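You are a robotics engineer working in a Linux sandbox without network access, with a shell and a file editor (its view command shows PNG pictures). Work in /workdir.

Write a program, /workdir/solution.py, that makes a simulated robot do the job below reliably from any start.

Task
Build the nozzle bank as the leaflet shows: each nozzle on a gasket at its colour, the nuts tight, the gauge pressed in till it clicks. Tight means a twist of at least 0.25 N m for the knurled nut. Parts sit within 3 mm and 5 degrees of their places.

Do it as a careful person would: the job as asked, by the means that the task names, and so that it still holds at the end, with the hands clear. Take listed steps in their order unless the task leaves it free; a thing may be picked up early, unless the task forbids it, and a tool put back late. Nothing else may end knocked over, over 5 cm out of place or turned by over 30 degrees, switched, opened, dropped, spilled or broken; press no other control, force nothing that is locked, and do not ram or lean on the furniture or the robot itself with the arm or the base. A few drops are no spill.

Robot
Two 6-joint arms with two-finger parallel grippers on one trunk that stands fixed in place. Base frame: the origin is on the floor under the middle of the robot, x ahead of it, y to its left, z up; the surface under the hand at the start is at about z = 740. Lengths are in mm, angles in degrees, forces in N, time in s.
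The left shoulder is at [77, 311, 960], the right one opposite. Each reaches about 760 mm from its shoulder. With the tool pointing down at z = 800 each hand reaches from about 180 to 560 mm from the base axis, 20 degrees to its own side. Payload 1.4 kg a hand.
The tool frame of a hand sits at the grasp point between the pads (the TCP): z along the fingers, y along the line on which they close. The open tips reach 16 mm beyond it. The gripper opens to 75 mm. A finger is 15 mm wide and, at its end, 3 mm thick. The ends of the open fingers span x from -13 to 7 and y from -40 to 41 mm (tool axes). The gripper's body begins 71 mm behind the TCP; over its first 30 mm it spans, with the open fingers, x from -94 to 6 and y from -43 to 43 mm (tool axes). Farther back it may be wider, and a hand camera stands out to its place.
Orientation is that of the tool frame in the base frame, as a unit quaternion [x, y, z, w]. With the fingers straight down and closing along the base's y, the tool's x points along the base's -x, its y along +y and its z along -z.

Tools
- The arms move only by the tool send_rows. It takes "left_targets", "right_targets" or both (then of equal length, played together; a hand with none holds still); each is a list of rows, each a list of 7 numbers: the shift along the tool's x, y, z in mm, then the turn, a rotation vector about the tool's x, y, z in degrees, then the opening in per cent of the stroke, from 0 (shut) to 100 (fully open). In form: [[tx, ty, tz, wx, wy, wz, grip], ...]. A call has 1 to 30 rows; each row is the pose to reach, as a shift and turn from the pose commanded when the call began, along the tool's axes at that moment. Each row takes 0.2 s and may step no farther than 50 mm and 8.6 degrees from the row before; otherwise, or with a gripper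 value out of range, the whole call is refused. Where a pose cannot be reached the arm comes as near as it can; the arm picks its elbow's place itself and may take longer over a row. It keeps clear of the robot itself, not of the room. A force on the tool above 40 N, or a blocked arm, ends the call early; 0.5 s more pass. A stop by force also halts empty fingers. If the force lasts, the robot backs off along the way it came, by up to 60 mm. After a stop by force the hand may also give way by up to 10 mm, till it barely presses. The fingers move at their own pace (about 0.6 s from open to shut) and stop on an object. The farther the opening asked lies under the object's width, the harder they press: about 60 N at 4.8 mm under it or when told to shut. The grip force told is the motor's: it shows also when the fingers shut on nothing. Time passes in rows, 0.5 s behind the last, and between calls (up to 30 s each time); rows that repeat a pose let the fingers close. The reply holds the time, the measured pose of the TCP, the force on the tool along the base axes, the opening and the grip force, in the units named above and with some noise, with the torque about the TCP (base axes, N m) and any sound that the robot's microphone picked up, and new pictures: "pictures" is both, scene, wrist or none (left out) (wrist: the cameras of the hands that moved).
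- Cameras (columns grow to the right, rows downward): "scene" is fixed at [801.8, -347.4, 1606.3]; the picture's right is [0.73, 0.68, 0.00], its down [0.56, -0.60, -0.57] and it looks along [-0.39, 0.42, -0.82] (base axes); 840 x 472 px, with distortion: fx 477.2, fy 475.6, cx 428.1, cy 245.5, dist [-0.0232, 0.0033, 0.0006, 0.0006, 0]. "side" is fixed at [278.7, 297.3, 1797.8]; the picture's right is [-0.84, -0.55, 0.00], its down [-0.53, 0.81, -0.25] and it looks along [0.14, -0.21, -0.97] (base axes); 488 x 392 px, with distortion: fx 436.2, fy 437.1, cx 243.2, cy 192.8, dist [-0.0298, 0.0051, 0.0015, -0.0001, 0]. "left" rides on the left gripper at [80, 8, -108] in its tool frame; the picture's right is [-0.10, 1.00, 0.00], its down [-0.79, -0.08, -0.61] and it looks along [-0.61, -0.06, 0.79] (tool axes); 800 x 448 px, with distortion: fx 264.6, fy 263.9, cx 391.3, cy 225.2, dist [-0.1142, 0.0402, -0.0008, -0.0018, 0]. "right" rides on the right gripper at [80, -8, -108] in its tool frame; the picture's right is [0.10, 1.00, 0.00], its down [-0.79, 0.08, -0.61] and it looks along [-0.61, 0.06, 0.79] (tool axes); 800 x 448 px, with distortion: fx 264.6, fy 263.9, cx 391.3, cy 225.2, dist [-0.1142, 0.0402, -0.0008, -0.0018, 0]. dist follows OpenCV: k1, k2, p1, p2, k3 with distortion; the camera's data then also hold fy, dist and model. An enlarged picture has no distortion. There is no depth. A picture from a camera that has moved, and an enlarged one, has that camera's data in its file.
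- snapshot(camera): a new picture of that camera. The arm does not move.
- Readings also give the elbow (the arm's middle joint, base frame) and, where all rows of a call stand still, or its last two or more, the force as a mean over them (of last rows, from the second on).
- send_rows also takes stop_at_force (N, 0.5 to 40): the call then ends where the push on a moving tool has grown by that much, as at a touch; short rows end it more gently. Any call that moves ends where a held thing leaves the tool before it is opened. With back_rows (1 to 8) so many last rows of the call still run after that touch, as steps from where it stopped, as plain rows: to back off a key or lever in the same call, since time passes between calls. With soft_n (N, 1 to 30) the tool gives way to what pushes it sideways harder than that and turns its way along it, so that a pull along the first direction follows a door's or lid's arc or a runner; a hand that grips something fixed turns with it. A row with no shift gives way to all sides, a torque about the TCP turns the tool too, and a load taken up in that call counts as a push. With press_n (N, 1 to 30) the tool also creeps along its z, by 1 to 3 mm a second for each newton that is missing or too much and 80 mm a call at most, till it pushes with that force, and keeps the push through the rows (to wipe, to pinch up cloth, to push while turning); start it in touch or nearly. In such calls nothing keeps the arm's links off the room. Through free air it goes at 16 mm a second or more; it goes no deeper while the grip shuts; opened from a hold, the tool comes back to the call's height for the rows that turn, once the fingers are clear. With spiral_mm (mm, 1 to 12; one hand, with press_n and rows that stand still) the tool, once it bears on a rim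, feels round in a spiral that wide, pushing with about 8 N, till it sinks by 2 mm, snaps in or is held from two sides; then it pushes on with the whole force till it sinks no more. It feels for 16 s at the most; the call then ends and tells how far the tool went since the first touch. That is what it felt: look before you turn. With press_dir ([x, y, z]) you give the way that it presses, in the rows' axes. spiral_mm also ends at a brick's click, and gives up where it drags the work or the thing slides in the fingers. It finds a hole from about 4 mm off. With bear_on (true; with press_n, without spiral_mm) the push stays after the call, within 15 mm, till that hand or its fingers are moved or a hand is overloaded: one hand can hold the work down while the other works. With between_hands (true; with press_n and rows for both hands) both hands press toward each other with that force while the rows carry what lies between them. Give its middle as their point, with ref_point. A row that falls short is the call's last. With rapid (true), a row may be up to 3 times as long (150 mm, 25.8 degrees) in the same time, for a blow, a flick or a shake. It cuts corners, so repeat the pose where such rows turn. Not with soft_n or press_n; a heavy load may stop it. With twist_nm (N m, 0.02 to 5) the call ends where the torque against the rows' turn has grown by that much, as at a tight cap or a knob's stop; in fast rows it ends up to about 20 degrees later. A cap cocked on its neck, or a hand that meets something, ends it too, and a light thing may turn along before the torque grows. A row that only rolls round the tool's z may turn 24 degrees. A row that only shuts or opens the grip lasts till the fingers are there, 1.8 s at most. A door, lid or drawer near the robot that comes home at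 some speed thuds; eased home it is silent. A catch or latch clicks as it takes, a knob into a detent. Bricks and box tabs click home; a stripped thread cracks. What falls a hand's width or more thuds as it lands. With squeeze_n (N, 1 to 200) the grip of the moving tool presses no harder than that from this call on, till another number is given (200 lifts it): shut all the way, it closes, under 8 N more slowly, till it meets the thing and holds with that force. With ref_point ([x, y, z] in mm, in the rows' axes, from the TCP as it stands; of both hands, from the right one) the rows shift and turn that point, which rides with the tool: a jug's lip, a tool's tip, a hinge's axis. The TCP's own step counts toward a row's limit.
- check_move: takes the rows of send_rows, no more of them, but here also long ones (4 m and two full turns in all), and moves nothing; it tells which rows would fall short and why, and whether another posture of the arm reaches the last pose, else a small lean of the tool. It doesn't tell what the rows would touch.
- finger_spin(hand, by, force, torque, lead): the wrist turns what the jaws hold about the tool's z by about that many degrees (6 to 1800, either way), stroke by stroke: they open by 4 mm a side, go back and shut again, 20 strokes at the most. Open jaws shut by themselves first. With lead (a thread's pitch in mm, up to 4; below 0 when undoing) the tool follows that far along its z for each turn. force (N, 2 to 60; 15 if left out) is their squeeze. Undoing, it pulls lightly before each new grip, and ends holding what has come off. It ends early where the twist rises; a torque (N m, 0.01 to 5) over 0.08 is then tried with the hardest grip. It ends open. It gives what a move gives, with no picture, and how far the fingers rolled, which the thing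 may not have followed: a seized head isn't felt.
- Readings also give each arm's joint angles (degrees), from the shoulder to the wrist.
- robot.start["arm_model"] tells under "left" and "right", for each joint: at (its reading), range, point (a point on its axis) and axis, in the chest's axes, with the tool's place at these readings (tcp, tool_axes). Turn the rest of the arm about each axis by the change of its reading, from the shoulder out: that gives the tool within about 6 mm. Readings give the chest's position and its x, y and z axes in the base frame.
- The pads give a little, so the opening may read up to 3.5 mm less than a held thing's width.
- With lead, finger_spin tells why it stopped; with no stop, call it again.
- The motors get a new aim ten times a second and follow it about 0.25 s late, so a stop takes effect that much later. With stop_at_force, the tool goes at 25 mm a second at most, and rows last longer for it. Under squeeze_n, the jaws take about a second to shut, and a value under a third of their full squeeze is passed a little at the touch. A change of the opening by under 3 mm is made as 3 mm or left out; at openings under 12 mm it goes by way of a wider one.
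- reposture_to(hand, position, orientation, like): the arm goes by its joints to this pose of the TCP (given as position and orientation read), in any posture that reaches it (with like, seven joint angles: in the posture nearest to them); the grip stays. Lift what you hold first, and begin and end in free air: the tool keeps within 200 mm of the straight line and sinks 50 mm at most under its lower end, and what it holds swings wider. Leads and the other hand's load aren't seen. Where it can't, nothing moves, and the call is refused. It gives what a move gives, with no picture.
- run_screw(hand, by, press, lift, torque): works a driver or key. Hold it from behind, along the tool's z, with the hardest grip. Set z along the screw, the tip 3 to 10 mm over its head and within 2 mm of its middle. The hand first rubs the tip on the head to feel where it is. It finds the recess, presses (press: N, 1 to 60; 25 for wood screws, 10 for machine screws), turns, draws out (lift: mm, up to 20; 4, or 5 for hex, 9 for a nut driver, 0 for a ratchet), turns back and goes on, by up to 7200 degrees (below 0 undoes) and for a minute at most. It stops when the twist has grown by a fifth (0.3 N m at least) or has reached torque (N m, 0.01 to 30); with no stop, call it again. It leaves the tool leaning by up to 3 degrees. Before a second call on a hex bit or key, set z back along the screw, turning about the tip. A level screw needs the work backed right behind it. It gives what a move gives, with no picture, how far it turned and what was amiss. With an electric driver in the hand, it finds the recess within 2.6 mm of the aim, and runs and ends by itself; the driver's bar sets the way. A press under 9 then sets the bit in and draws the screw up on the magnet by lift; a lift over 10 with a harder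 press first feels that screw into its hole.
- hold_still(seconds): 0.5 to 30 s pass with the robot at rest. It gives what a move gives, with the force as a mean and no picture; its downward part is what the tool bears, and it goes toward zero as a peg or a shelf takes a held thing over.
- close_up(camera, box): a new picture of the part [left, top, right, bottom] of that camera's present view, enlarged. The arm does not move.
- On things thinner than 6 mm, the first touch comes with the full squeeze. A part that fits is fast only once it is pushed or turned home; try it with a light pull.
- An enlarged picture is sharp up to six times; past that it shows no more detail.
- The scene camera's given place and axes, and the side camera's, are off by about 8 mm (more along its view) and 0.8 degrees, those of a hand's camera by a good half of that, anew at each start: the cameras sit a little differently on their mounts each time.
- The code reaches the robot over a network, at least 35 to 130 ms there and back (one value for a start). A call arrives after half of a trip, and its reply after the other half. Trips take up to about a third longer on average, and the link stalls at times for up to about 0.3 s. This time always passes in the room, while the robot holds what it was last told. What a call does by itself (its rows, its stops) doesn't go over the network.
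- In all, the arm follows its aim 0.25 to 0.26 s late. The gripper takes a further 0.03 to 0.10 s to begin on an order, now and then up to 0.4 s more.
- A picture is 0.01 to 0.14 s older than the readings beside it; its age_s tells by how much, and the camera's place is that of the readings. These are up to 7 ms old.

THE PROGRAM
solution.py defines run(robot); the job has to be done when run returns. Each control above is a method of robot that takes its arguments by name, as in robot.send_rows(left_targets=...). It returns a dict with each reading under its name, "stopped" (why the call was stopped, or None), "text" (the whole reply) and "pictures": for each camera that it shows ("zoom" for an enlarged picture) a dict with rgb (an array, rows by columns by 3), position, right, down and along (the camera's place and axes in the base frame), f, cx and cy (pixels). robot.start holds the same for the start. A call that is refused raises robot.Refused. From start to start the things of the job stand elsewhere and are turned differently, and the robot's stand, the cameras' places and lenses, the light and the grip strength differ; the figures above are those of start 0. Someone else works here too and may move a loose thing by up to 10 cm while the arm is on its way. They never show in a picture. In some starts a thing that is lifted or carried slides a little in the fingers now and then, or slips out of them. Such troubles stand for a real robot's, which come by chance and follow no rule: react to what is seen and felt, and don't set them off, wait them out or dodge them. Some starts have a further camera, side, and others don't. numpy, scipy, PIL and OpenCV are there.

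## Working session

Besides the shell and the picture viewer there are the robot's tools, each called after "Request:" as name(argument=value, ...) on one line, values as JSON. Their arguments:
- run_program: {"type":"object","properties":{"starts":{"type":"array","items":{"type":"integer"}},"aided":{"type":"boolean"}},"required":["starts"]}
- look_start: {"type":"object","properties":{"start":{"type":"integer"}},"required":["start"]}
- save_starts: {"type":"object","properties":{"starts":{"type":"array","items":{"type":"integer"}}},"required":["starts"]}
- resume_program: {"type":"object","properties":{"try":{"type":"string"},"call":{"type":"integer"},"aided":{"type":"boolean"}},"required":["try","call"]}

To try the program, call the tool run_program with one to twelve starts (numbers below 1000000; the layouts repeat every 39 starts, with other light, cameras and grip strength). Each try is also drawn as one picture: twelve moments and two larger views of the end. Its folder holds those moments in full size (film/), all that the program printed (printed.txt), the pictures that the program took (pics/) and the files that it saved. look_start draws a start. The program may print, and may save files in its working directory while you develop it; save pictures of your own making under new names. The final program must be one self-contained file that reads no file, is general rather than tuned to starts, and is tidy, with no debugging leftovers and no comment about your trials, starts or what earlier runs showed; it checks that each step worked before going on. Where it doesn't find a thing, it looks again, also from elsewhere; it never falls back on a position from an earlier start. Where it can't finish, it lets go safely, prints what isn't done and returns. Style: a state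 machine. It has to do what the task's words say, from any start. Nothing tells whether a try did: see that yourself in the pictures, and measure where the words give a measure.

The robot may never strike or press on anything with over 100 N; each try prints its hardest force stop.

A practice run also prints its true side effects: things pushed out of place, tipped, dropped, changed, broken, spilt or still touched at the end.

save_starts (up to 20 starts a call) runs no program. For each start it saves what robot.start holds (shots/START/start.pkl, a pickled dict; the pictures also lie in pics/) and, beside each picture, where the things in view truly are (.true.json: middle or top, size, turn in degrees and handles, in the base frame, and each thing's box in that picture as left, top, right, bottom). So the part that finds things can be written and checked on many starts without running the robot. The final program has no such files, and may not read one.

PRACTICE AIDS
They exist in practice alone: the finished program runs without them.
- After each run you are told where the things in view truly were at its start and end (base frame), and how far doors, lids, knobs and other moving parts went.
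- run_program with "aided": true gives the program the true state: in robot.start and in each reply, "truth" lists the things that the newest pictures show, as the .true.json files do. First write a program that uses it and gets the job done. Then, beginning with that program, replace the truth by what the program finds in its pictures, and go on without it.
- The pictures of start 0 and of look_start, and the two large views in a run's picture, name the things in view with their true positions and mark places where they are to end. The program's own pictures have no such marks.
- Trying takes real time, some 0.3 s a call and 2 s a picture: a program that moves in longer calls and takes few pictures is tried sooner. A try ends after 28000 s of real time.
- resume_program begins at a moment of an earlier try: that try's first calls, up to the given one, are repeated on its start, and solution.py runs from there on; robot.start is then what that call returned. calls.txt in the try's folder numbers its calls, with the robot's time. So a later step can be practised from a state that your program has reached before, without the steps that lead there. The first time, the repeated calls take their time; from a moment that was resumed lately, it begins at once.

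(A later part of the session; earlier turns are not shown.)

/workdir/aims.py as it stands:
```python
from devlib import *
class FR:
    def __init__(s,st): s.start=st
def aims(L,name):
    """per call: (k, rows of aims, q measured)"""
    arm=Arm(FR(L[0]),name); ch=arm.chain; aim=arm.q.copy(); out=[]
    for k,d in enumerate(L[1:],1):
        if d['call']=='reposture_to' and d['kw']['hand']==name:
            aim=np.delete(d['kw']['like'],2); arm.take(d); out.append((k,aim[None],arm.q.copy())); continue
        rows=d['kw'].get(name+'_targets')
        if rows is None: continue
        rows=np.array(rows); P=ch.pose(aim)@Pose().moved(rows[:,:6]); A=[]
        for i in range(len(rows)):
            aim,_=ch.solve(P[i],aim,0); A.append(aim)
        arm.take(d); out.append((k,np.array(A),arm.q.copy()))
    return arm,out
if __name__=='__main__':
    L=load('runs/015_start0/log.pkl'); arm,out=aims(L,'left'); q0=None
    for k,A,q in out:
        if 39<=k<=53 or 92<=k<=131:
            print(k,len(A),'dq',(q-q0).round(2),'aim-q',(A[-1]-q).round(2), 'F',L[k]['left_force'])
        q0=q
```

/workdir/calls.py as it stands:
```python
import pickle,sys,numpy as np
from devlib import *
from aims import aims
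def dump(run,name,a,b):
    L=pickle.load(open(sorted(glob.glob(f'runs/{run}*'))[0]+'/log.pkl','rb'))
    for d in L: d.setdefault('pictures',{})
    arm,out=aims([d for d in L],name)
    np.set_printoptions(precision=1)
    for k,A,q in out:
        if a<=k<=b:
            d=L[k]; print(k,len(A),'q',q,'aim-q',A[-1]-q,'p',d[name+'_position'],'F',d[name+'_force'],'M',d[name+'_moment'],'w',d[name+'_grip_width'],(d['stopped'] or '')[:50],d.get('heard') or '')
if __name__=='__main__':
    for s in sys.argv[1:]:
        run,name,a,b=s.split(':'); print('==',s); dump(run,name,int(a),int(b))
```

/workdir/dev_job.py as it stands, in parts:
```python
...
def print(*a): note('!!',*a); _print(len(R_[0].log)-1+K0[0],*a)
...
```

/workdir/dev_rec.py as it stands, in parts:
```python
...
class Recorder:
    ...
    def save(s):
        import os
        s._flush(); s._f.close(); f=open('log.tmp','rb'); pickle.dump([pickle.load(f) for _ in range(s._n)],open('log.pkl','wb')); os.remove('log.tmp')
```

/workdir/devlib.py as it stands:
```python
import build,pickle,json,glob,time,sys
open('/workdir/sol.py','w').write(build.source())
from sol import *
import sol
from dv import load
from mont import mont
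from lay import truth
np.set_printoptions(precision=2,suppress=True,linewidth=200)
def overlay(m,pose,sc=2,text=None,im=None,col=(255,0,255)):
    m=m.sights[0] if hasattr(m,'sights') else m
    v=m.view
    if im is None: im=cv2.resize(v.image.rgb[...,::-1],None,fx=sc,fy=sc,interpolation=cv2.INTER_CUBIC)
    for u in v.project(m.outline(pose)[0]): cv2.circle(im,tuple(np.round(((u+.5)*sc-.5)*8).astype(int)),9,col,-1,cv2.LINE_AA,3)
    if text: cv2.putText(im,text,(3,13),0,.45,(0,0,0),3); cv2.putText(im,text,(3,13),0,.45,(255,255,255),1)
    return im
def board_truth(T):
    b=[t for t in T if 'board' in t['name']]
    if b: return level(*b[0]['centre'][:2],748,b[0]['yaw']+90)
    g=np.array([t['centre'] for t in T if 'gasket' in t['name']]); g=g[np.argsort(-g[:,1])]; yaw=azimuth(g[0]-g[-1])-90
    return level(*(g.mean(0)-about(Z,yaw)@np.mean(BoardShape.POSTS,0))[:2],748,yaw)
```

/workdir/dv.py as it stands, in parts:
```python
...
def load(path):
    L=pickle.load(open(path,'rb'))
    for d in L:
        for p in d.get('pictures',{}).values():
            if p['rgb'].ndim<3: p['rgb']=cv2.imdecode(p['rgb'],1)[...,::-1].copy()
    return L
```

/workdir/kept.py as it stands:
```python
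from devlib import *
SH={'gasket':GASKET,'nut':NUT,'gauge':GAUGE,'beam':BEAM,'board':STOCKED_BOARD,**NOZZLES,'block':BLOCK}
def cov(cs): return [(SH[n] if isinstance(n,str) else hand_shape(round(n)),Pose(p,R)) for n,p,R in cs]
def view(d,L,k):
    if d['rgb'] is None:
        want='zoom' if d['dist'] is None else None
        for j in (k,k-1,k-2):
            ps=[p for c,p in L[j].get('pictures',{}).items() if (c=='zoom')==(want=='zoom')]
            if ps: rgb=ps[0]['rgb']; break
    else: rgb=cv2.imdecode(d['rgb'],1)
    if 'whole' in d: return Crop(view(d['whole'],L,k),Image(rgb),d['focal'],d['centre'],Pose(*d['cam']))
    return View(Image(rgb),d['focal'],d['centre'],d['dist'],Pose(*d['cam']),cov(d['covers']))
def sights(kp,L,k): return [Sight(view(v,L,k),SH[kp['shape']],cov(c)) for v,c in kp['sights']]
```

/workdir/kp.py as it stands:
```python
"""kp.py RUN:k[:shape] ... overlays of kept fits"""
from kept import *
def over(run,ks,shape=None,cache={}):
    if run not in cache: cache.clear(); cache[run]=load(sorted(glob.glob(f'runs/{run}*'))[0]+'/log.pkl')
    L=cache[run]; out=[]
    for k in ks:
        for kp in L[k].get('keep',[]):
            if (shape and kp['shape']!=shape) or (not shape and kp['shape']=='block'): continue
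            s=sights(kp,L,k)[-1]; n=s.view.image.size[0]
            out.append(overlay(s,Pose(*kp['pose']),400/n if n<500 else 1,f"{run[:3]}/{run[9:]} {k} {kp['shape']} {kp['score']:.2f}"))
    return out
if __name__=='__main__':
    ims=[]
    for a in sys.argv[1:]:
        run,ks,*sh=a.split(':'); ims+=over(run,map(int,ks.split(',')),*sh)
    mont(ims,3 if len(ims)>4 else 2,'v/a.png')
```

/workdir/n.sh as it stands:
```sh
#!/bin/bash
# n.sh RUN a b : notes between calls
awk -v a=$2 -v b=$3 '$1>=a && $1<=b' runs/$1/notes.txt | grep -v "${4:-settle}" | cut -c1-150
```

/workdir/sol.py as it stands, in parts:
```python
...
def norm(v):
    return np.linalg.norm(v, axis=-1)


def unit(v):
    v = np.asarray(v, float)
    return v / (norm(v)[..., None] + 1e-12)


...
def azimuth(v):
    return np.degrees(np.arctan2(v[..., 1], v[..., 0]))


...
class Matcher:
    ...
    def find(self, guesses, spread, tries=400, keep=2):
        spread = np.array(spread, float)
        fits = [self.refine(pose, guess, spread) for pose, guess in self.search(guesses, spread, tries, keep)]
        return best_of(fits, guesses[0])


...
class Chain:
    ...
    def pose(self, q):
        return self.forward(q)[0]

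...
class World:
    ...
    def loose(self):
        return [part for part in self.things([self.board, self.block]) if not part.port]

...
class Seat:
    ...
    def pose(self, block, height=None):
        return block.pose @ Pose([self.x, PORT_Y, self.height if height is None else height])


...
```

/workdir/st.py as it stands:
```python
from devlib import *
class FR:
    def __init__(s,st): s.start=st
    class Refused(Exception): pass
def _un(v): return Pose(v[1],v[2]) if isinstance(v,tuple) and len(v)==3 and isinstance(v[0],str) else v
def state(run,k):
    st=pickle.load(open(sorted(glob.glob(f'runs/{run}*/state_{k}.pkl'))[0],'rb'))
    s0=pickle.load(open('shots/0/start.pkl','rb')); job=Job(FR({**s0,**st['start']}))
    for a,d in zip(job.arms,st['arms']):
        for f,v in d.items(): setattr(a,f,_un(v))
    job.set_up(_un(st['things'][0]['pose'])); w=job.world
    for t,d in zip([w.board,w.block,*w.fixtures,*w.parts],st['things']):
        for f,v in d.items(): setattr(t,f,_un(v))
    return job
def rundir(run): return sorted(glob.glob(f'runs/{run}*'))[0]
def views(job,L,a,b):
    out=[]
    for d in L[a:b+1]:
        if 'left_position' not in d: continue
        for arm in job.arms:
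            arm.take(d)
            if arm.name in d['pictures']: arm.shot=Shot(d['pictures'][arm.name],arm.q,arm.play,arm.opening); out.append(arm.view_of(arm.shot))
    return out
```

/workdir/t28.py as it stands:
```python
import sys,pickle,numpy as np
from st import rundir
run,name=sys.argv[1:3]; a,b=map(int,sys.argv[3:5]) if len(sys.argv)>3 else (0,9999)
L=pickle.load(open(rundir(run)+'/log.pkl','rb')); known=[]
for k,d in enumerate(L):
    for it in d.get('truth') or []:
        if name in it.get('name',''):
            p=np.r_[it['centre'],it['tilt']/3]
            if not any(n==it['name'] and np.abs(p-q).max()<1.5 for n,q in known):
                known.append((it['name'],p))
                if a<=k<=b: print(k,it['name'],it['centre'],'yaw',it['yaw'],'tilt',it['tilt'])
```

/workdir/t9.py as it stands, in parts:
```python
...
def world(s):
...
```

```bash
cd /workdir; python3 kp.py 023_start4:956,965,991,1028,1085:gauge 023_start7:1031:gauge; python3 - <<'E'
import pickle
L=pickle.load(open('runs/023_start7/log.pkl','rb'))
t=L[1101]['text']; print(t[t.find('right hand out'):][:400])
for k in (1100,1101): print(L[k].get('heard'))
E
python3 calls.py 023_start7:right:1097:1103 023_start7:left:1031:1047 023_start4:right:903:907
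```

```text
right hand out of reach, approached as far as the arm can: row 5 (row 5: the arm would meet the robot's body; short by 6.0 mm and 1.0 degrees)
right joints allow a turn about the tool's z of: [40.0, 0.0]
chest position: [-0.1, 0.2, 960.0]
chest axes: [[1.0, 0.0, 0.0002], [0.0, 1.0, 0.0001], [-0.0002, -0.0001, 1.0]]
None
None
== 023_start7:right:1097:1103
1097 8 q [ 65.6  66.3  38.1  65.4 126.1  70.3] aim-q [-0.1  1.6  0.6 -1.2 -0.5  0.2] p [341.7, 165.8, 831.3] F [0.1, 1.2, 5.3] M [-0.04, 0.13, 0.0] w 39.5  
1098 6 q [ 65.6  66.4  36.3  68.  125.3  70.7] aim-q [ 0.2 -0.2 -0.9  0.1  0.3  0. ] p [338.7, 163.8, 837.5] F [1.8, 2.7, -0.5] M [-0.04, 0.04, 0.04] w 39.5  
1099 8 q [ 65.7  67.5  37.6  65.9 125.3  70.8] aim-q [ 0.  -0.   1.9 -1.9  0.2 -0.1] p [338.2, 165.3, 821.9] F [-1.0, 0.4, 1.3] M [-0.07, 0.03, -0.01] w 39.5  
1100 6 q [ 65.9  67.8  37.9  65.5 125.2  70.7] aim-q [ 0.   2.8  1.3  1.  -2.3  0.3] p [336.2, 165.7, 818.0] F [-1.3, -3.6, 8.5] M [0.07, 0.0, -0.02] w 39.5  
1101 6 q [ 65.7  67.7  38.3  65.5 125.1  70.7] aim-q [ 0.2  5.8  2.5  2.1 -5.2  0.3] p [337.3, 163.7, 816.7] F [-2.5, -8.3, 12.8] M [0.15, -0.09, -0.04] w 39.5  
1102 9 q [ 65.8  67.7  38.3  65.4 125.1  70.7] aim-q [ 0.7  5.5 -1.7  7.  -5.2  0.8] p [336.7, 164.5, 816.8] F [-0.8, -3.1, 12.9] M [0.06, -0.07, 0.01] w 39.5  
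1103 1 q [ 65.8  67.4  38.6  65.1 125.9  70.7] aim-q [ 0.1  0.3 -0.6  0.5 -0.5  0.1] p [338.5, 164.7, 819.3] F [-3.5, -9.8, -0.8] M [0.06, -0.11, 0.01] w 39.5  
== 023_start7:left:1031:1047
1031 1 q [ 63.6  64.3  43.7  68.2 109.   66.4] aim-q [ 0.8  0.7  0.   0.1 -0.6  0.3] p [300.3, -148.0, 811.2] F [-1.4, 2.5, 0.6] M [0.07, 0.0, -0.02] w 53.2  
1032 7 q [58.4 82.4 17.  80.  98.4 58.8] aim-q [ 0.6 -5.2  8.6 -4.8 -0.1 -0.1] p [317.5, -143.6, 769.7] F [2.0, -2.8, -3.3] M [0.13, 0.08, 0.09] w 53.2  
1033 7 q [58.4 78.9 17.7 78.3 98.5 58.9] aim-q [ 0.6 -2.7  6.7 -2.4 -0.2 -0.2] p [325.8, -156.7, 797.6] F [-3.5, 3.9, 1.0] M [-0.12, -0.05, 0.07] w 53.2  
1034 5 q [58.4 82.  17.1 80.9 98.6 58.7] aim-q [ 0.6 -5.8  8.8 -5.1 -0.1 -0.1] p [316.8, -140.7, 773.3] F [2.7, -3.1, -2.8] M [0.1, 0.04, 0.09] w 53.2  
1035 6 q [58.4 79.  17.3 79.5 98.7 58.6] aim-q [ 0.6 -3.2  7.8 -3.6 -0.2 -0. ] p [324.3, -152.7, 798.2] F [-3.1, 3.7, 0.9] M [-0.04, 0.01, 0.03] w 53.2  
1036 5 q [58.5 79.1 18.1 79.1 98.8 58.8] aim-q [ 0.5 -3.   7.5 -3.4 -0.3 -0.2] p [323.0, -151.9, 794.2] F [-3.0, 4.9, 1.6] M [-0.1, -0.07, 0.01] w 53.2  
1037 5 q [58.4 80.5 17.  79.8 98.5 58.5] aim-q [ 0.6 -4.4  9.  -4.3 -0.   0.2] p [321.3, -149.0, 786.5] F [-0.3, -0.7, -0.2] M [0.03, 0.0, 0.1] w 53.2  
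1038 6 q [58.1 82.  19.7 77.  98.5 58.5] aim-q [ 0.5 -5.5  7.1 -4.   0.1 -0.1] p [321.7, -144.6, 761.3] F [3.9, -7.3, -2.7] M [0.06, 0.08, 0.06] w 53.2  
1039 7 q [58.3 79.2 18.  79.1 98.5 58.4] aim-q [ 0.7 -3.1  7.9 -3.5 -0.   0.2] p [323.7, -151.1, 793.2] F [0.4, -1.4, 0.9] M [0.01, 0.04, 0.03] w 53.2  
1040 5 q [58.3 79.7 18.  78.9 98.5 58.8] aim-q [ 0.7 -3.5  8.8 -3.6 -0.  -0.1] p [323.5, -150.9, 788.6] F [-3.1, 4.9, 0.6] M [-0.11, -0.03, 0.05] w 53.2  
1041 5 q [58.5 82.5 15.4 81.6 98.5 58.9] aim-q [ 0.5 -6.4 11.8 -6.4 -0.  -0.2] p [316.4, -142.8, 776.0] F [0.9, -1.5, -1.2] M [0.1, 0.08, 0.02] w 53.2  
1042 6 q [58.6 79.6 17.1 79.9 98.6 58.9] aim-q [ 0.5 -3.9  9.7 -4.7 -0.1 -0.2] p [321.5, -151.4, 793.5] F [0.1, -1.2, 1.6] M [0.04, 0.05, 0.03] w 53.2  
1043 5 q [58.5 77.5 24.2 76.2 98.6 58.8] aim-q [ 0.5 -1.6  2.9 -1.1 -0.  -0.1] p [318.8, -146.3, 781.5] F [-2.2, 3.9, -1.4] M [-0.03, 0.03, 0.01] w 53.2  
1044 6 q [58.3 80.2 15.8 79.1 98.7 58.6] aim-q [ 0.7 -4.3 10.8 -3.9 -0.1  0. ] p [327.1, -155.4, 794.3] F [-1.8, 2.9, 1.8] M [-0.09, -0.06, 0.07] w 53.2  
1045 5 q [58.4 80.7 18.3 79.5 98.5 58.6] aim-q [ 0.6 -4.8  8.8 -4.1  0.   0.1] p [319.0, -145.3, 778.8] F [1.5, -3.2, -1.8] M [0.09, 0.06, 0.04] w 53.2  
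1046 6 q [58.5 79.2 20.4 78.3 98.5 58.7] aim-q [ 0.6 -3.5  6.3 -2.8  0.  -0. ] p [319.5, -147.0, 783.1] F [3.0, -6.5, -1.2] M [0.09, 0.12, 0.02] w 53.2  
1047 6 q [58.5 79.3 20.7 78.5 98.6 58.9] aim-q [ 0.5 -3.6  5.8 -2.8 -0.1 -0.2] p [318.2, -145.5, 781.1] F [2.2, -4.9, -3.1] M [0.07, 0.05, 0.06] w 53.2  
== 023_start4:right:903:907
903 6 q [ 25.9  35.7 100.5  27.5  88.6  -5.5] aim-q [ 0.2 -1.5 -0.7  0.7  0.2  0.1] p [431.0, -120.1, 795.9] F [0.4, -0.8, -2.5] M [0.04, -0.07, -0.01] w 39.5  
904 18 q [57.  67.2 31.1 65.1 94.8 15.3] aim-q [ 0.2 -1.  -0.9  0.   0.2  0.3] p [357.2, 153.8, 843.3] F [5.1, 8.0, -0.4] M [-0.06, 0.05, 0.03] w 39.5  
905 1 q [57.  67.2 31.1 65.1 94.8 15.3] aim-q [ 0.2 -1.  -1.   0.   0.2  0.3] p [357.2, 153.8, 843.2] F [4.8, 6.4, -0.1] M [-0.1, -0.02, 0.03] w 39.5  
907 9 q [57.1 66.8 27.4 68.9 94.8 15.2] aim-q [ 0.2 -0.8 -1.8  1.1  0.2  0.4] p [355.7, 153.0, 863.0] F [-0.2, -1.1, -1.9] M [0.06, -0.02, 0.06] w 39.5  
```

View /workdir/v/a.png

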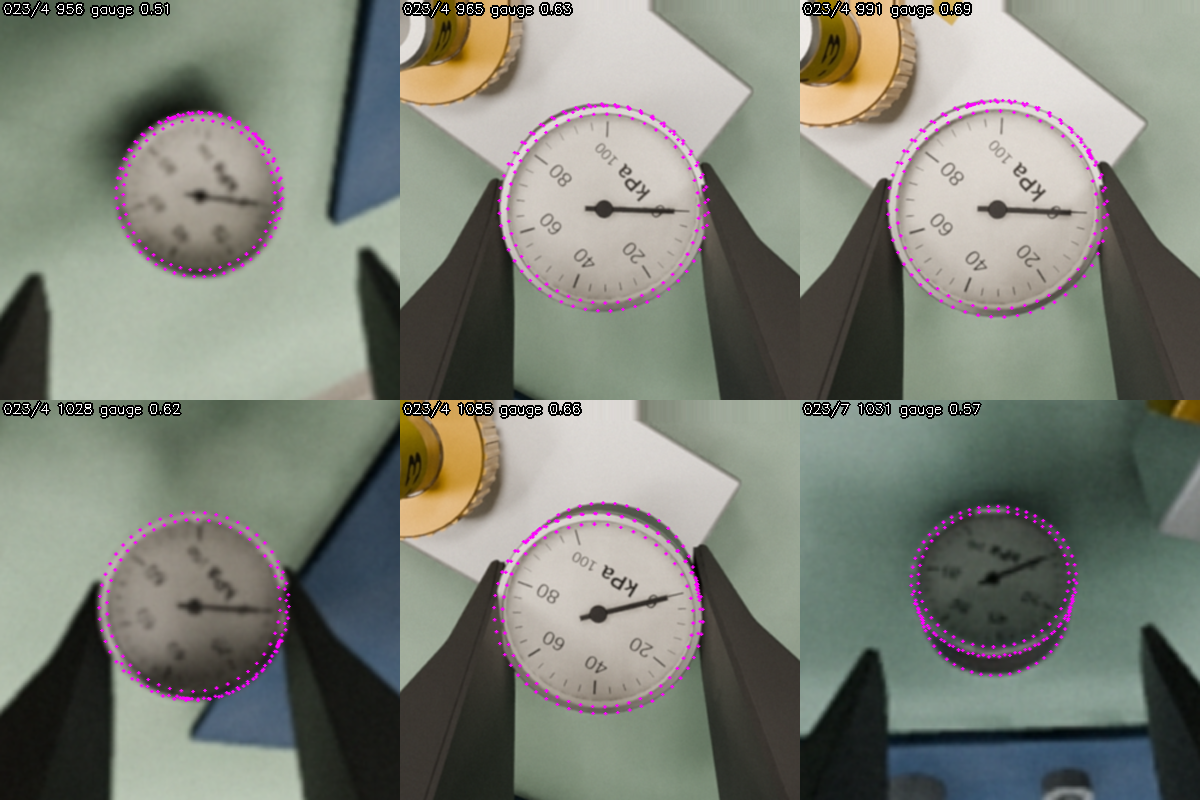

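```bash
cd /workdir; cat > t43.py <<'E'
import glob,pickle,re,numpy as np
rows=[]
for r in sorted(glob.glob('runs/023_*')+glob.glob('runs/021_*')):
    L=pickle.load(open(r+'/log.pkl','rb')); prev=0
    for line in open(r+'/notes.txt'):
        k=int(line.split()[0])
        if 'settle' in line:
            kw=L[k]['kw']; arm='left' if 'left_targets' in kw else 'right'
            n=0
            while k-n>prev and L[k-n]['call']=='send_rows' and not L[k-n]['pictures'] : n+=1
            q=L[k][arm+'_joint angles']; p=np.array(L[k][arm+'_position']); v=np.array(line[line.find('[')+1:line.find(']')].split(),float)
            rows.append((q[3],np.hypot(p[0]-60,p[1]-(300 if arm=='left' else -300)),n,np.hypot(*v[:2]),abs(v[2]),q[1]))
        prev=k
R=np.array(rows); np.save('settle.npy',R)
for nm,c,edges in (('elbow',0,[0,25,35,45,55,65,80,100,160]),('reach',1,[0,300,350,400,440,470,500,530,560,700])):
    for a,b in zip(edges,edges[1:]):
        m=(R[:,c]>=a)&(R[:,c]<b)
        if m.any(): print(nm,a,b,m.sum(),'calls',R[m,2].mean().round(1),'p90',np.percentile(R[m,2],90),'miss',R[m,3].mean().round(2),'p95',np.percentile(R[m,3],95).round(1),'z',R[m,4].mean().round(1))
E
python3 t43.py; cat t9.py
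```

```text
elbow 0 25 2 calls 8.0 p90 9.6 miss 2.31 p95 4.3 z 3.8
elbow 25 35 9 calls 4.2 p90 7.4 miss 0.86 p95 1.9 z 1.7
elbow 35 45 42 calls 4.1 p90 6.899999999999999 miss 0.82 p95 1.2 z 1.0
elbow 45 55 110 calls 3.3 p90 6.0 miss 0.76 p95 1.3 z 0.9
elbow 55 65 70 calls 3.5 p90 6.0 miss 0.73 p95 1.2 z 0.8
elbow 65 80 80 calls 3.0 p90 6.0 miss 0.68 p95 1.1 z 0.7
elbow 80 100 195 calls 2.9 p90 5.0 miss 0.56 p95 1.0 z 0.6
elbow 100 160 167 calls 2.5 p90 4.0 miss 0.6 p95 1.0 z 0.7
reach 0 300 91 calls 2.5 p90 4.0 miss 0.59 p95 1.0 z 0.7
reach 300 350 106 calls 2.7 p90 4.0 miss 0.55 p95 1.0 z 0.6
reach 350 400 157 calls 3.0 p90 5.0 miss 0.58 p95 1.1 z 0.7
reach 400 440 74 calls 2.8 p90 5.0 miss 0.64 p95 1.1 z 0.6
reach 440 470 70 calls 3.1 p90 5.100000000000001 miss 0.7 p95 1.1 z 0.9
reach 470 500 36 calls 3.4 p90 5.5 miss 0.69 p95 1.2 z 0.8
reach 500 530 55 calls 4.2 p90 7.0 miss 0.93 p95 1.6 z 1.2
reach 530 560 55 calls 3.7 p90 6.0 miss 0.81 p95 1.4 z 1.0
reach 560 700 31 calls 3.5 p90 6.0 miss 0.81 p95 1.3 z 0.9
from devlib import *
class R: pass
def world(s):
    T=truth(s); r=R(); r.start=pickle.load(open(f'shots/{s}/start.pkl','rb')); W=World(board_truth(T)); A=[Arm(r,h) for h in ('left','right')]
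    rng=np.random.default_rng(s)
    for t in T:
        n=t['name']; c=np.array(t['centre'],float)
        if 'block' in n: W.block.pose=level(*c[:2],748,t['yaw'])@Pose([-11,0,0]); continue
        p=[p for p in W.parts if p.name in n and p.pose is None and 'board' not in n]
        if not p: continue
        p=p[0]; h=19 if p.shape is GAUGE else p.shape.middle[2]
        if t['tilt']>45: p.pose=W.rest(p.shape,c,97,rng.uniform(0,360))
        elif t['tilt']>2: p.pose=W.perches(p.shape,c)[-4]
        else: p.pose=Pose(c-h*Z)
    return W,A
def desc(t): return f"{t.arm.name[0]}{180-t.take.tilt:.0f}>{180-t.put.tilt:.0f}:{t.cost:.1f}"
def stage(W,p,t):
    pose=t.put@t.take.inverse()@p.pose; tilt=min(p.shape.rests,key=lambda r:abs(r-pose.tilt)); p.pose=W.rest(p.shape,pose(p.shape.middle),tilt,azimuth(pose.axis))
if __name__=='__main__':
  for s in map(int,sys.argv[1:]):
    W,A=world(s); P=Planner(W,A); t0=time.time(); out=[]
    for st,bl in P.stations():
        t=P.block_transfer(st)
        if t: break
    if not t: out.append('NO BLOCK'); st,bl=P.stations()[0]
    out.append(f"st {st.p[:2]} {st.yaw:.0f} h{P.carry_height(st)-740:.0f} {desc(t) if t else ''} blockers {[p.name for p in bl]}")
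    for p in bl:
        t=P.next_transfer(p,None,[Thing('x',BLOCK,st)]); out.append(desc(t) if t else 'NOMOVE')
        if t: stage(W,p,t)
    W.block.pose=st
    for group in (W.gaskets,W.nozzles,W.nuts,[W.gauge]):
        out.append('|')
        ports=sorted(PORT_X,key=lambda c:-st([PORT_X[c],0,0])[1]) if len(group)>1 else ['socket']
        for port in ports:
            seat=Seat(port,group[0].shape); c=[p for p in group if not p.port and p.pose is not None and (group is not W.nozzles or port in p.name)]
            if not c: out.append('absent'); continue
            p=max(c,key=lambda p:p.middle[1]) ; o=[]
            for k in range(4):
                t=P.next_transfer(p,seat); o.append(desc(t) if t else f'FAIL{p.middle}')
                if not t or t.seat: break
                stage(W,p,t)
            out.append('+'.join(o)); p.port=port; p.pose=seat.pose(W.block)
    print(s,' '.join(out),f'{time.time()-t0:.0f}s',flush=True)
```

```bash
cd /workdir; cat t38.py; timeout 500 python3 t38.py 'runs/023_*' | cut -c1-210 | head -90; grep -h -B1 "FIT gasket" runs/023_*/notes.txt | grep shut | awk '{printf "%s/%s ", $3,$4}'
```

```text
from devlib import *
np.set_printoptions(precision=1)
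for d in sorted(glob.glob(sys.argv[1]+'/notes.txt')):
    N=open(d).read().split('\n'); L=None; cur=None
    for l in N:
        w=l.split()
        if len(w)>2 and w[1]=='FIT': cur=w[2]
        if len(w)>2 and w[1]=='round': arm=w[2]
        if cur=='gasket' and len(w)>2 and w[1]=='insert':
            L=L or pickle.load(open(d[:-9]+'log.pkl','rb')); k=int(w[0]); r=L[k]; T=r.get('truth')
            B=[t for t in T if 'block' in t['name']]; p=np.array(r[arm+'_position']); G=[t for t in T if 'gasket' in t['name']]
            if not B or not G: continue
            g=min(G,key=lambda t:norm(np.array(t['centre'])-p)); B=B[0]; bp=level(*B['centre'][:2],740,B['yaw'])
            loc=bp.inverse()(g['centre'])+[10.5-PORT_X[w[2]],-PORT_Y,0]
            print(d[5:16],k,w[2],w[3],' '.join(w[4:]),'true',loc,'tilt',g.get('tilt'),'w',r[arm+'_grip_width'],'f',r[arm+'_finger_force'],'F',r[arm+'_force'],'tooltilt %.0f'%(180-Pose(R=Rotation.from_quat(r[arm+'_orientation']).as_matrix()).tilt))
023_start11 109 yellow True [0.3 1.9 6.4] true [-1.4  1.1 60. ] tilt 1 w 28.1 f 18.9 F [3.3, -0.2, 6.3] tooltilt 1
023_start11 129 blue True [ 0.1 -0.4 5.2] true [-2.1 -0.4 59. ] tilt 1 w 28.1 f 19.1 F [1.3, -1.4, 3.9] tooltilt 2
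023_start11 150 green True [1.4 1.2 3.9] true [-1.4  1.  57. ] tilt 1 w 27.8 f 18.7 F [5.5, -4.8, 2.7] tooltilt 1
023_start11 170 red True [-0.2 0.2 4.4] true [-0.9  0.4 58. ] tilt 1 w 27.8 f 19.6 F [-1.9, -0.3, 4.4] tooltilt 3
023_start13 67 yellow True [-0.3 0.9 3.6] true [-1.5 -2.  57. ] tilt 1 w 28.0 f 19.9 F [0.7, 1.0, 5.3] tooltilt 1
023_start13 82 blue True [-0.2 0.5 4. ] true [-1.5 -0.8 57. ] tilt 1 w 28.0 f 19.9 F [0.3, 0.5, 3.2] tooltilt 2
023_start13 102 green True [0.3 0.4 5.1] true [-0.5 -0.6 58. ] tilt 1 w 28.0 f 21.0 F [1.7, 1.0, 5.5] tooltilt 5
023_start13 123 red True [ 0.2 -0.1 2.5] true [-1.5  0.6 56. ] tilt 1 w 28.0 f 20.2 F [1.4, -0.7, 4.1] tooltilt 2
023_start28 190 yellow True [0.5 0.6 6.5] true [-0.5 -0.  59. ] tilt 1 w 28.2 f 17.6 F [0.7, 0.7, 8.3] tooltilt 6
023_start28 210 blue True [ 0.2 -0.4 2.8] true [-1.5  0.2 56. ] tilt 1 w 28.2 f 17.4 F [2.0, -1.1, 3.2] tooltilt 0
023_start28 262 green False [-0.1 -0.3 23.7] true [-1.5 -0.6 75. ] tilt 3 w 27.4 f 17.7 F [0.1, 0.9, -2.2] tooltilt 4
023_start28 300 green False [ 1.1 0.1 23.9] true [ 0.6 -1.6 73. ] tilt 1 w 27.4 f 17.5 F [0.5, 0.3, -2.5] tooltilt 3
023_start28 323 green True [-0.5 -0.5 0.1] true [-1.5 -0.6 53. ] tilt 1 w 27.4 f 17.3 F [-2.0, 2.2, 0.8] tooltilt 1
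023_start28 344 red True [0.1 1. 2.8] true [-1.5  0.6 56. ] tilt 1 w 27.5 f 17.8 F [1.2, -0.6, 5.5] tooltilt 2
023_start3/ 78 red True [ 0.1 -1.9 4. ] true [-0.2 -1.2 59. ] tilt 1 w 27.7 f 21.5 F [0.2, 0.7, 5.8] tooltilt 8
023_start3/ 97 green True [-0.2 -1. 4.5] true [-1.6 -0.4 58. ] tilt 1 w 28.1 f 22.2 F [-1.4, 1.4, 5.8] tooltilt 7
023_start3/ 119 blue True [0.2 0.3 3.8] true [-0.8 -0.4 57. ] tilt 0 w 28.1 f 20.5 F [-0.5, -1.8, 2.2] tooltilt 1
023_start3/ 138 yellow True [0.3 0.2 6.5] true [-1.2  0.4 59. ] tilt 2 w 27.9 f 21.8 F [3.1, 1.4, 5.1] tooltilt 8
023_start4/ 116 yellow False [ 0.9 0. 23.7] true [ 0.6 -1.6 77. ] tilt 1 w 28.0 f 21.0 F [0.4, 1.0, -3.4] tooltilt 6
023_start4/ 150 yellow False [ 0.7 0.6 25.9] true [ 0.5 -0.6 79. ] tilt 1 w 28.0 f 20.8 F [-0.8, 0.6, -3.0] tooltilt 7
023_start4/ 173 yellow True [0.2 0.3 3. ] true [-0.4 -1.7 56. ] tilt 1 w 27.5 f 20.5 F [0.0, -0.2, 1.3] tooltilt 5
023_start4/ 215 blue False [ 1.4 1.3 25.3] true [ 0.8  1.  77. ] tilt 0 w 27.5 f 20.0 F [-0.6, 0.6, -2.0] tooltilt 2
023_start4/ 247 blue False [ 0.6 1.1 23.4] true [-0.1 -0.1 76. ] tilt 4 w 27.5 f 19.2 F [0.6, 0.2, -2.7] tooltilt 3
023_start4/ 268 blue True [0. 0.4 2.4] true [-1.1 -0.3 55. ] tilt 0 w 28.0 f 20.6 F [2.1, -1.5, 2.1] tooltilt 4
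023_start4/ 316 green False [-1. 0.3 26.5] true [-1.5 -0.8 78. ] tilt 1 w 27.5 f 19.5 F [0.3, -0.8, -2.0] tooltilt 6
023_start4/ 350 green False [-0.9 1.3 26.3] true [-1.6  0.2 78. ] tilt 0 w 27.5 f 19.3 F [0.2, -1.2, -2.2] tooltilt 7
023_start4/ 377 green True [-0.7 0.5 2.1] true [-0.5 -0.7 56. ] tilt 1 w 28.0 f 20.3 F [2.1, 0.3, 4.4] tooltilt 3
023_start4/ 398 red True [-0.1 0.1 1.9] true [-0.1 -0.1 56. ] tilt 1 w 27.5 f 18.5 F [0.9, 0.0, 2.6] tooltilt 2
023_start7/ 172 yellow True [-0.4 0.8 3.4] true [-0.9 -1.1 57. ] tilt 2 w 28.0 f 20.8 F [1.1, 0.5, 4.0] tooltilt 9
023_start7/ 205 blue False [-0.8 -2.2 20.1] true [-1.  -1.8 72. ] tilt 2 w 28.0 f 21.9 F [0.1, -0.7, -3.0] tooltilt 12
023_start7/ 241 blue False [ 0. -1. 20.6] true [-0.1 -1.5 73. ] tilt 1 w 28.0 f 20.6 F [0.9, -1.7, -1.3] tooltilt 15
023_start7/ 264 blue True [ 0.3 -0.2 -0.1] true [-0.3 -0.6 52. ] tilt 0 w 27.5 f 21.4 F [0.4, -0.7, 1.3] tooltilt 5
023_start7/ 309 green False [-0.2 0.3 23. ] true [-1.   0.6 75. ] tilt 2 w 27.5 f 20.6 F [0.3, -1.0, -3.1] tooltilt 3
023_start7/ 314 green True [-0.1 0.5 6.5] true [-0.7 -0.4 59. ] tilt 0 w 27.5 f 19.9 F [1.1, -1.0, 5.6] tooltilt 3
023_start7/ 354 red False [ 1.5 -1.4 21.8] true [ 0.2 -0.9 74. ] tilt 1 w 27.2 f 19.7 F [0.3, -0.3, -2.5] tooltilt 12
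023_start7/ 382 red False [-0.5 -0.5 23.6] true [-0.8 -1.1 76. ] tilt 1 w 27.2 f 20.0 F [-0.7, 0.5, -1.9] tooltilt 13
023_start7/ 406 red True [-0. -0. 0.9] true [-0.8 -1.1 54. ] tilt 0 w 28.0 f 20.8 F [1.1, 1.1, 1.8] tooltilt 3
023_start9/ 135 yellow True [ 0.1 -0.5 4.9] true [-1.7 -0.3 58. ] tilt 1 w 28.0 f 21.2 F [0.6, 0.7, 5.8] tooltilt 3
023_start9/ 154 blue True [0.8 0.1 4.1] true [-0.7  0.4 57. ] tilt 1 w 27.6 f 20.3 F [1.1, 0.1, 5.3] tooltilt 2
023_start9/ 186 green True [ 1. -0.4 6.4] true [-0.5 -0.9 60. ] tilt 0 w 27.6 f 20.6 F [2.4, 0.9, 4.3] tooltilt 3
023_start9/ 233 red False [-0.8 1.6 25.1] true [-1.5  0.7 77. ] tilt 1 w 28.0 f 21.7 F [0.4, -1.1, -2.7] tooltilt 1
023_start9/ 262 red False [-0.4 0.9 27.3] true [-1.5  0.7 79. ] tilt 1 w 28.0 f 21.7 F [0.0, -0.7, -1.8] tooltilt 2
023_start9/ 294 red True [0. 0.4 1.4] true [-0.4 -1.3 55. ] tilt 0 w 28.0 f 21.0 F [0.8, -0.3, 1.6] tooltilt 2
28.1/19.6 28.1/18.8 27.8/18.6 27.8/20.1 28.0/20.1 28.0/19.9 28.0/21.3 28.0/19.7 28.2/17.5 28.2/17.9 27.7/17.6 27.4/17.6 27.5/17.6 27.7/21.1 28.1/21.8 28.1/21.1 27.9/21.0 28.0/21.0 27.5/20.6 27.8/20.5 28.0/21.1 27.5/20.5 28.0/20.2 27.5/19.0 28.0/20.9 28.0/21.0 27.5/21.5 27.5/20.8 27.2/20.1 28.0/20.6 28.0/21.5 27.6/21.1 27.6/21.4 28.0/21.8 28.0/21.1 
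```

```bash
cd /workdir; python3 t28.py 023_start3 "yellow nozzle"; python3 t28.py 023_start9 "blue nozzle" 0 400; python3 t28.py 023_start11 "yellow nozzle" 0 250; python3 t28.py 023_start7 nut 0 700; python3 - <<'E'
from st import *
for r,k,n in (('023_start3',256,'yellow'),('023_start9',320,'blue'),('023_start11',174,'yellow'),('023_start7',587,'nut')):
    j=state(r,k); print(r,[(p.name,p.middle,round(p.pose.tilt)) for p in j.world.loose() if n in p.name])
E
./n.sh 023_start9 100 120; ./n.sh 023_start7 90 150 'settle\|fit beam'
```

```text
0 yellow nozzle [460.0, 290.0, 769.0] yaw -90.0 tilt 0
206 yellow nozzle [459.0, 289.0, 783.0] yaw -90.0 tilt 0
207 yellow nozzle [444.0, 225.0, 769.0] yaw -90.0 tilt 0
257 yellow nozzle [458.0, 155.0, 769.0] yaw -89.0 tilt 0
258 yellow nozzle [461.0, 138.0, 769.0] yaw -90.0 tilt 0
318 yellow nozzle [459.0, 139.0, 782.0] yaw -90.0 tilt 1
319 yellow nozzle [292.0, 24.0, 833.0] yaw -116.0 tilt 1
322 yellow nozzle [293.0, 26.0, 822.0] yaw -116.0 tilt 1
323 yellow nozzle [294.0, 25.0, 824.0] yaw -116.0 tilt 1
324 yellow nozzle [293.0, 24.0, 815.0] yaw -116.0 tilt 1
0 blue nozzle [372.0, 369.0, 761.0] yaw 76.0 tilt 0
321 blue nozzle [303.0, 350.0, 761.0] yaw 75.0 tilt 0
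382 blue nozzle [306.0, 350.0, 780.0] yaw 76.0 tilt 0
383 blue nozzle [303.0, 8.0, 835.0] yaw 64.0 tilt 0
386 blue nozzle [304.0, 7.0, 822.0] yaw 64.0 tilt 1
387 blue nozzle [305.0, 7.0, 824.0] yaw 64.0 tilt 1
389 blue nozzle [303.0, 6.0, 824.0] yaw 64.0 tilt 1
390 blue nozzle [303.0, 6.0, 815.0] yaw 64.0 tilt 1
0 yellow nozzle [561.0, 305.0, 769.0] yaw 67.0 tilt 0
56 yellow nozzle [563.0, 305.0, 795.0] yaw 67.0 tilt 1
57 yellow nozzle [420.0, 344.0, 785.0] yaw 126.0 tilt 0
59 yellow nozzle [416.0, 344.0, 761.0] yaw 127.0 tilt 2
176 yellow nozzle [417.0, 281.0, 761.0] yaw 126.0 tilt 0
238 yellow nozzle [416.0, 282.0, 777.0] yaw 127.0 tilt 0
239 yellow nozzle [377.0, 104.0, 833.0] yaw 134.0 tilt 0
242 yellow nozzle [379.0, 105.0, 824.0] yaw 134.0 tilt 1
244 yellow nozzle [378.0, 104.0, 815.0] yaw 133.0 tilt 1
0 knurled nut [452.0, -243.0, 758.0] yaw 135.0 tilt 0
0 knurled nut [335.0, -303.0, 750.0] yaw 174.0 tilt 0
0 knurled nut [544.0, -263.0, 758.0] yaw 95.0 tilt 0
0 knurled nut [524.0, -337.0, 758.0] yaw -90.0 tilt 0
76 knurled nut [540.0, -263.0, 771.0] yaw 95.0 tilt 1
77 knurled nut [440.0, -408.0, 772.0] yaw 175.0 tilt 0
79 knurled nut [440.0, -409.0, 751.0] yaw 175.0 tilt 0
489 knurled nut [451.0, -244.0, 773.0] yaw 135.0 tilt 0
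490 knurled nut [322.0, 113.0, 860.0] yaw 90.0 tilt 1
493 knurled nut [323.0, 115.0, 847.0] yaw 91.0 tilt 2
495 knurled nut [325.0, 115.0, 852.0] yaw 91.0 tilt 1
497 knurled nut [324.0, 115.0, 850.0] yaw 91.0 tilt 2
498 knurled nut [323.0, 115.0, 798.0] yaw 91.0 tilt 0
509 knurled nut [347.0, -295.0, 750.0] yaw -176.0 tilt 0
572 knurled nut [347.0, -295.0, 770.0] yaw -176.0 tilt 0
573 knurled nut [304.0, 51.0, 859.0] yaw 167.0 tilt 1
576 knurled nut [306.0, 47.0, 850.0] yaw 166.0 tilt 2
578 knurled nut [305.0, 49.0, 853.0] yaw 166.0 tilt 2
579 knurled nut [306.0, 47.0, 848.0] yaw 166.0 tilt 2
581 knurled nut [303.0, 45.0, 845.0] yaw 166.0 tilt 2
582 knurled nut [305.0, 47.0, 852.0] yaw 166.0 tilt 2
583 knurled nut [304.0, 49.0, 800.0] yaw 166.0 tilt 2
584 knurled nut [304.0, 48.0, 798.0] yaw 166.0 tilt 0
588 knurled nut [584.0, -332.0, 758.0] yaw -90.0 tilt 0
589 knurled nut [603.0, -330.0, 758.0] yaw -90.0 tilt 0
660 knurled nut [592.0, -330.0, 764.0] yaw -90.0 tilt 2
661 knurled nut [592.0, -330.0, 759.0] yaw -90.0 tilt 0
662 knurled nut [596.0, -330.0, 758.0] yaw -90.0 tilt 0
023_start3 [('yellow nozzle', array([429.65, 227.85, 769.  ]), 0)]
023_start9 [('blue nozzle', array([368.59, 372.73, 761.  ]), 0)]
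023_start11 [('yellow nozzle', array([408.19, 343.62, 761.01]), 0)]
023_start7 [('nut', array([ 438.29, -402.84,  750.5 ]), 0), ('nut', array([ 522.38, -331.4 ,  758.5 ]), 0)]
100   fit block 0.65 0.76 [ 1.3  0.3 -0.5 -0.1 -0.  -0. ]
104   round left block 36 [ 0.1 -0.4  2.3]
105   shut 31.5 57.3
105   to [292.   0. 740.] -90
108   fit block 0.69 0.71 [ 5.8  0.1 -2.1  1.4  7.4  2.6]
108   lifted 809.5 [562.4 159.  789.2] 9.0 [  9.3  50.3  64.2  42.5  63.4 -43.1] 18.398455957397847
111   fit block 0.67 0.74 [ 4.5 -0.5 -0.8  1.1  4.5  0.2]
113 !! Setback: the left arm does not reach that far
113 RECOVER yellow nozzle
115 PICK gasket
117   fit gasket 0.73 1.00 [-1.1 -0.5  1.1 -0.3 -2.4  0. ]
91   fit block 0.68 1.00 [-2.   2.4  0.9 -0.1 -0.2  1. ]
91   left block [519.3 -66.7 748.9] -86
91 FETCH_BLOCK nut
93   fit block 0.63 0.72 [ 1.  -0.8 -0.1  0.2  0.  -0.2]
95   round right block 36 [1.  0.1 0.8]
96   shut 31.5 57.1
96   to [300.  28. 740.] -106
99   fit block 0.65 0.57 [ -9.9   0.9  11.5   2.8 -18.1   4.6]
99   lifted 809.5 [516.  -55.9 793.5] 17.2 [ 21.7  47.7  69.   43.5  62.8 -47. ] 17.390949253203736
100 !! Setback: the right arm was stopped: stopped in row 23 (right hand): the held thing left the tool; the commanded pose is now the measured one
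100 RECOVER nut
103 SURVEY 
137   fit block 0.47 0.97 [ 0.6  1.3  2.1  0.2 -0.   1.6]
137   fit block 0.57 0.97 [ 3.3  2.   2.3  1.3 -3.8  1.6]
137   fit block 0.03 1.00 [ 2.7  3.  -0.5 -0.   0.   0.3]
137   fit block 0.03 0.99 [ 6.1 -1.4  4.7 -2.7  0.   0.1]
137   missing [] [9, 9]
137 FETCH_BLOCK nut
140   fit block 0.75 1.00 [ 1.4 -0.2  0.2  0.2 -1.3 -0.1]
145   round left block 4 [0.1 0.4 0.7]
146   shut 31.5 56.8
146   to [300.  42. 740.] -106
149   fit block 0.77 0.99 [ 0.1 -0.  -0.1 -0.  -0.2 -0. ]
149   lifted 809.0 [328.8  17.3 798.6] 4.8 [40.9 37.1 84.1 62.5 91.8 58.4] 16.950363395366367
```

```bash
cd /workdir; cat > t44.py <<'E'
import glob,re,numpy as np,pickle
from st import *
np.set_printoptions(precision=0,suppress=True)
for r in sorted(glob.glob('runs/023_*')+glob.glob('runs/021_*')):
    mode=None
    for line in open(r+'/notes.txt'):
        w=line.split()
        if w[1] in('SLIDE_BLOCK','FETCH_BLOCK'): mode=w[1]; k0=int(w[0])
        vec=lambda: np.array(line[line.find('[')+1:line.find(']')].split(),float)
        if w[1]=='round': how=' '.join(w[2:5])
        if w[1]=='to': to=vec(); yaw=w[-1]
        if w[1:3]==['left','block'] and mode=='SLIDE_BLOCK':
            st=pickle.load(open(f'{r}/state_{k0}.pkl','rb')); p0=st['things'][1]['pose']; d=(to-p0[1])[:2]; u=unit(d)
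            print(r[5:],k0,how,'plan',d,round(norm(d)),'short',round((to-vec())[:2]@u),'side',round(np.cross(u,(vec()-to)[:2])),'yaw',round(azimuth(p0[2][:,0])),yaw,w[-1])
E
python3 t44.py 2>&1 | grep -v Deprec
```

```text
  print(r[5:],k0,how,'plan',d,round(norm(d)),'short',round((to-vec())[:2]@u),'side',round(np.cross(u,(vec()-to)[:2])),'yaw',round(azimuth(p0[2][:,0])),yaw,w[-1])
Traceback (most recent call last):
  File "/workdir/t44.py", line 14, in <module>
    print(r[5:],k0,how,'plan',d,round(norm(d)),'short',round((to-vec())[:2]@u),'side',round(np.cross(u,(vec()-to)[:2])),'yaw',round(azimuth(p0[2][:,0])),yaw,w[-1])
                                                                                      ~~~~~^^^^^^^^^^^^^^^^^^^^^^^^^^^^
TypeError: type numpy.ndarray doesn't define __round__ method
```

```bash
cd /workdir; sed -i 's/round(np.cross(u,(vec()-to)\[:2\]))/round(float(u[0]*(vec()-to)[1]-u[1]*(vec()-to)[0]))/' t44.py; python3 t44.py 2>&1 | grep -v Deprec
```

```text
021_start0 38 left block 28 plan [-50.  20.] 54 short 18 side 1 yaw -104 -90 -91
021_start11 60 left block 40 plan [-100.   80.] 128 short 23 side 8 yaw -81 -90 -86
021_start17 38 left block 44 plan [-80.  60.] 100 short 11 side 5 yaw -88 -89 -89
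021_start17 56 left block 28 plan [-10.  20.] 22 short 22 side 0 yaw -89 -91 -89
021_start17 70 left block 28 plan [-10.  20.] 22 short 22 side 0 yaw -89 -91 -89
021_start17 79 left block 28 plan [-10.  20.] 22 short 20 side 1 yaw -89 -91 -89
021_start17 103 left block 24 plan [-0. 80.] 80 short 46 side 2 yaw -89 -89 -91
021_start17 117 left block 24 plan [-0. 40.] 40 short 35 side 1 yaw -91 -91 -92
021_start17 132 left block 20 plan [-0. 40.] 40 short 34 side 1 yaw -92 -92 -93
021_start17 154 left block 20 plan [  0. 100.] 100 short 32 side -2 yaw -93 -92 -92
021_start2 51 right block 28 plan [-90. -40.] 98 short 12 side -2 yaw 84 84 84
021_start20 90 left block 44 plan [-50.  -0.] 50 short 7 side 10 yaw 104 90 89
021_start20 131 left block 32 plan [-10. 120.] 120 short 23 side 1 yaw 89 89 87
021_start20 154 left block 20 plan [ 0. 80.] 80 short 34 side -3 yaw 87 90 86
021_start4 51 left block 44 plan [-90. 140.] 166 short 20 side 5 yaw -85 -88 -89
023_start11 62 left block 40 plan [-100.   80.] 128 short 18 side 7 yaw -81 -90 -86
023_start15 38 left block 32 plan [-50.  80.] 94 short 29 side 4 yaw -80 -89 -83
023_start15 48 left block 20 plan [-10.  40.] 41 short 34 side 0 yaw -83 -86 -84
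023_start15 71 left block 20 plan [-10.  20.] 22 short 25 side 1 yaw -88 -88 -84
023_start28 38 left block 28 plan [-20.  20.] 28 short 13 side 2 yaw -90 -90 -90
023_start28 50 left block 24 plan [-10.  20.] 22 short 18 side 1 yaw -90 -90 -90
023_start28 65 left block 24 plan [-10.  20.] 22 short 18 side 1 yaw -90 -90 -91
023_start28 89 left block 24 plan [-10.  60.] 61 short 33 side 2 yaw -91 -90 -91
023_start28 118 left block 20 plan [  0. 120.] 120 short 30 side -5 yaw -91 -91 -90
023_start3 38 right block 24 plan [-80.  60.] 100 short 24 side -1 yaw 91 91 87
023_start4 53 left block 44 plan [-90. 140.] 166 short 29 side 16 yaw -85 -88 -92
023_start7 38 left block 32 plan [-20. -20.] 28 short 23 side -5 yaw -90 -90 -88
023_start7 57 right block 28 plan [-20. -40.] 45 short 25 side -8 yaw -88 -90 -86
023_start7 82 right block 24 plan [ -0. -80.] 80 short 32 side -3 yaw -86 -90 -86
023_start9 38 left block 32 plan [-20.  20.] 28 short 16 side 1 yaw -90 -90 -91
023_start9 51 left block 28 plan [-10.  20.] 22 short 20 side 1 yaw -91 -91 -91
023_start9 79 left block 28 plan [-10. 120.] 120 short 40 side -2 yaw -91 -91 -90
```

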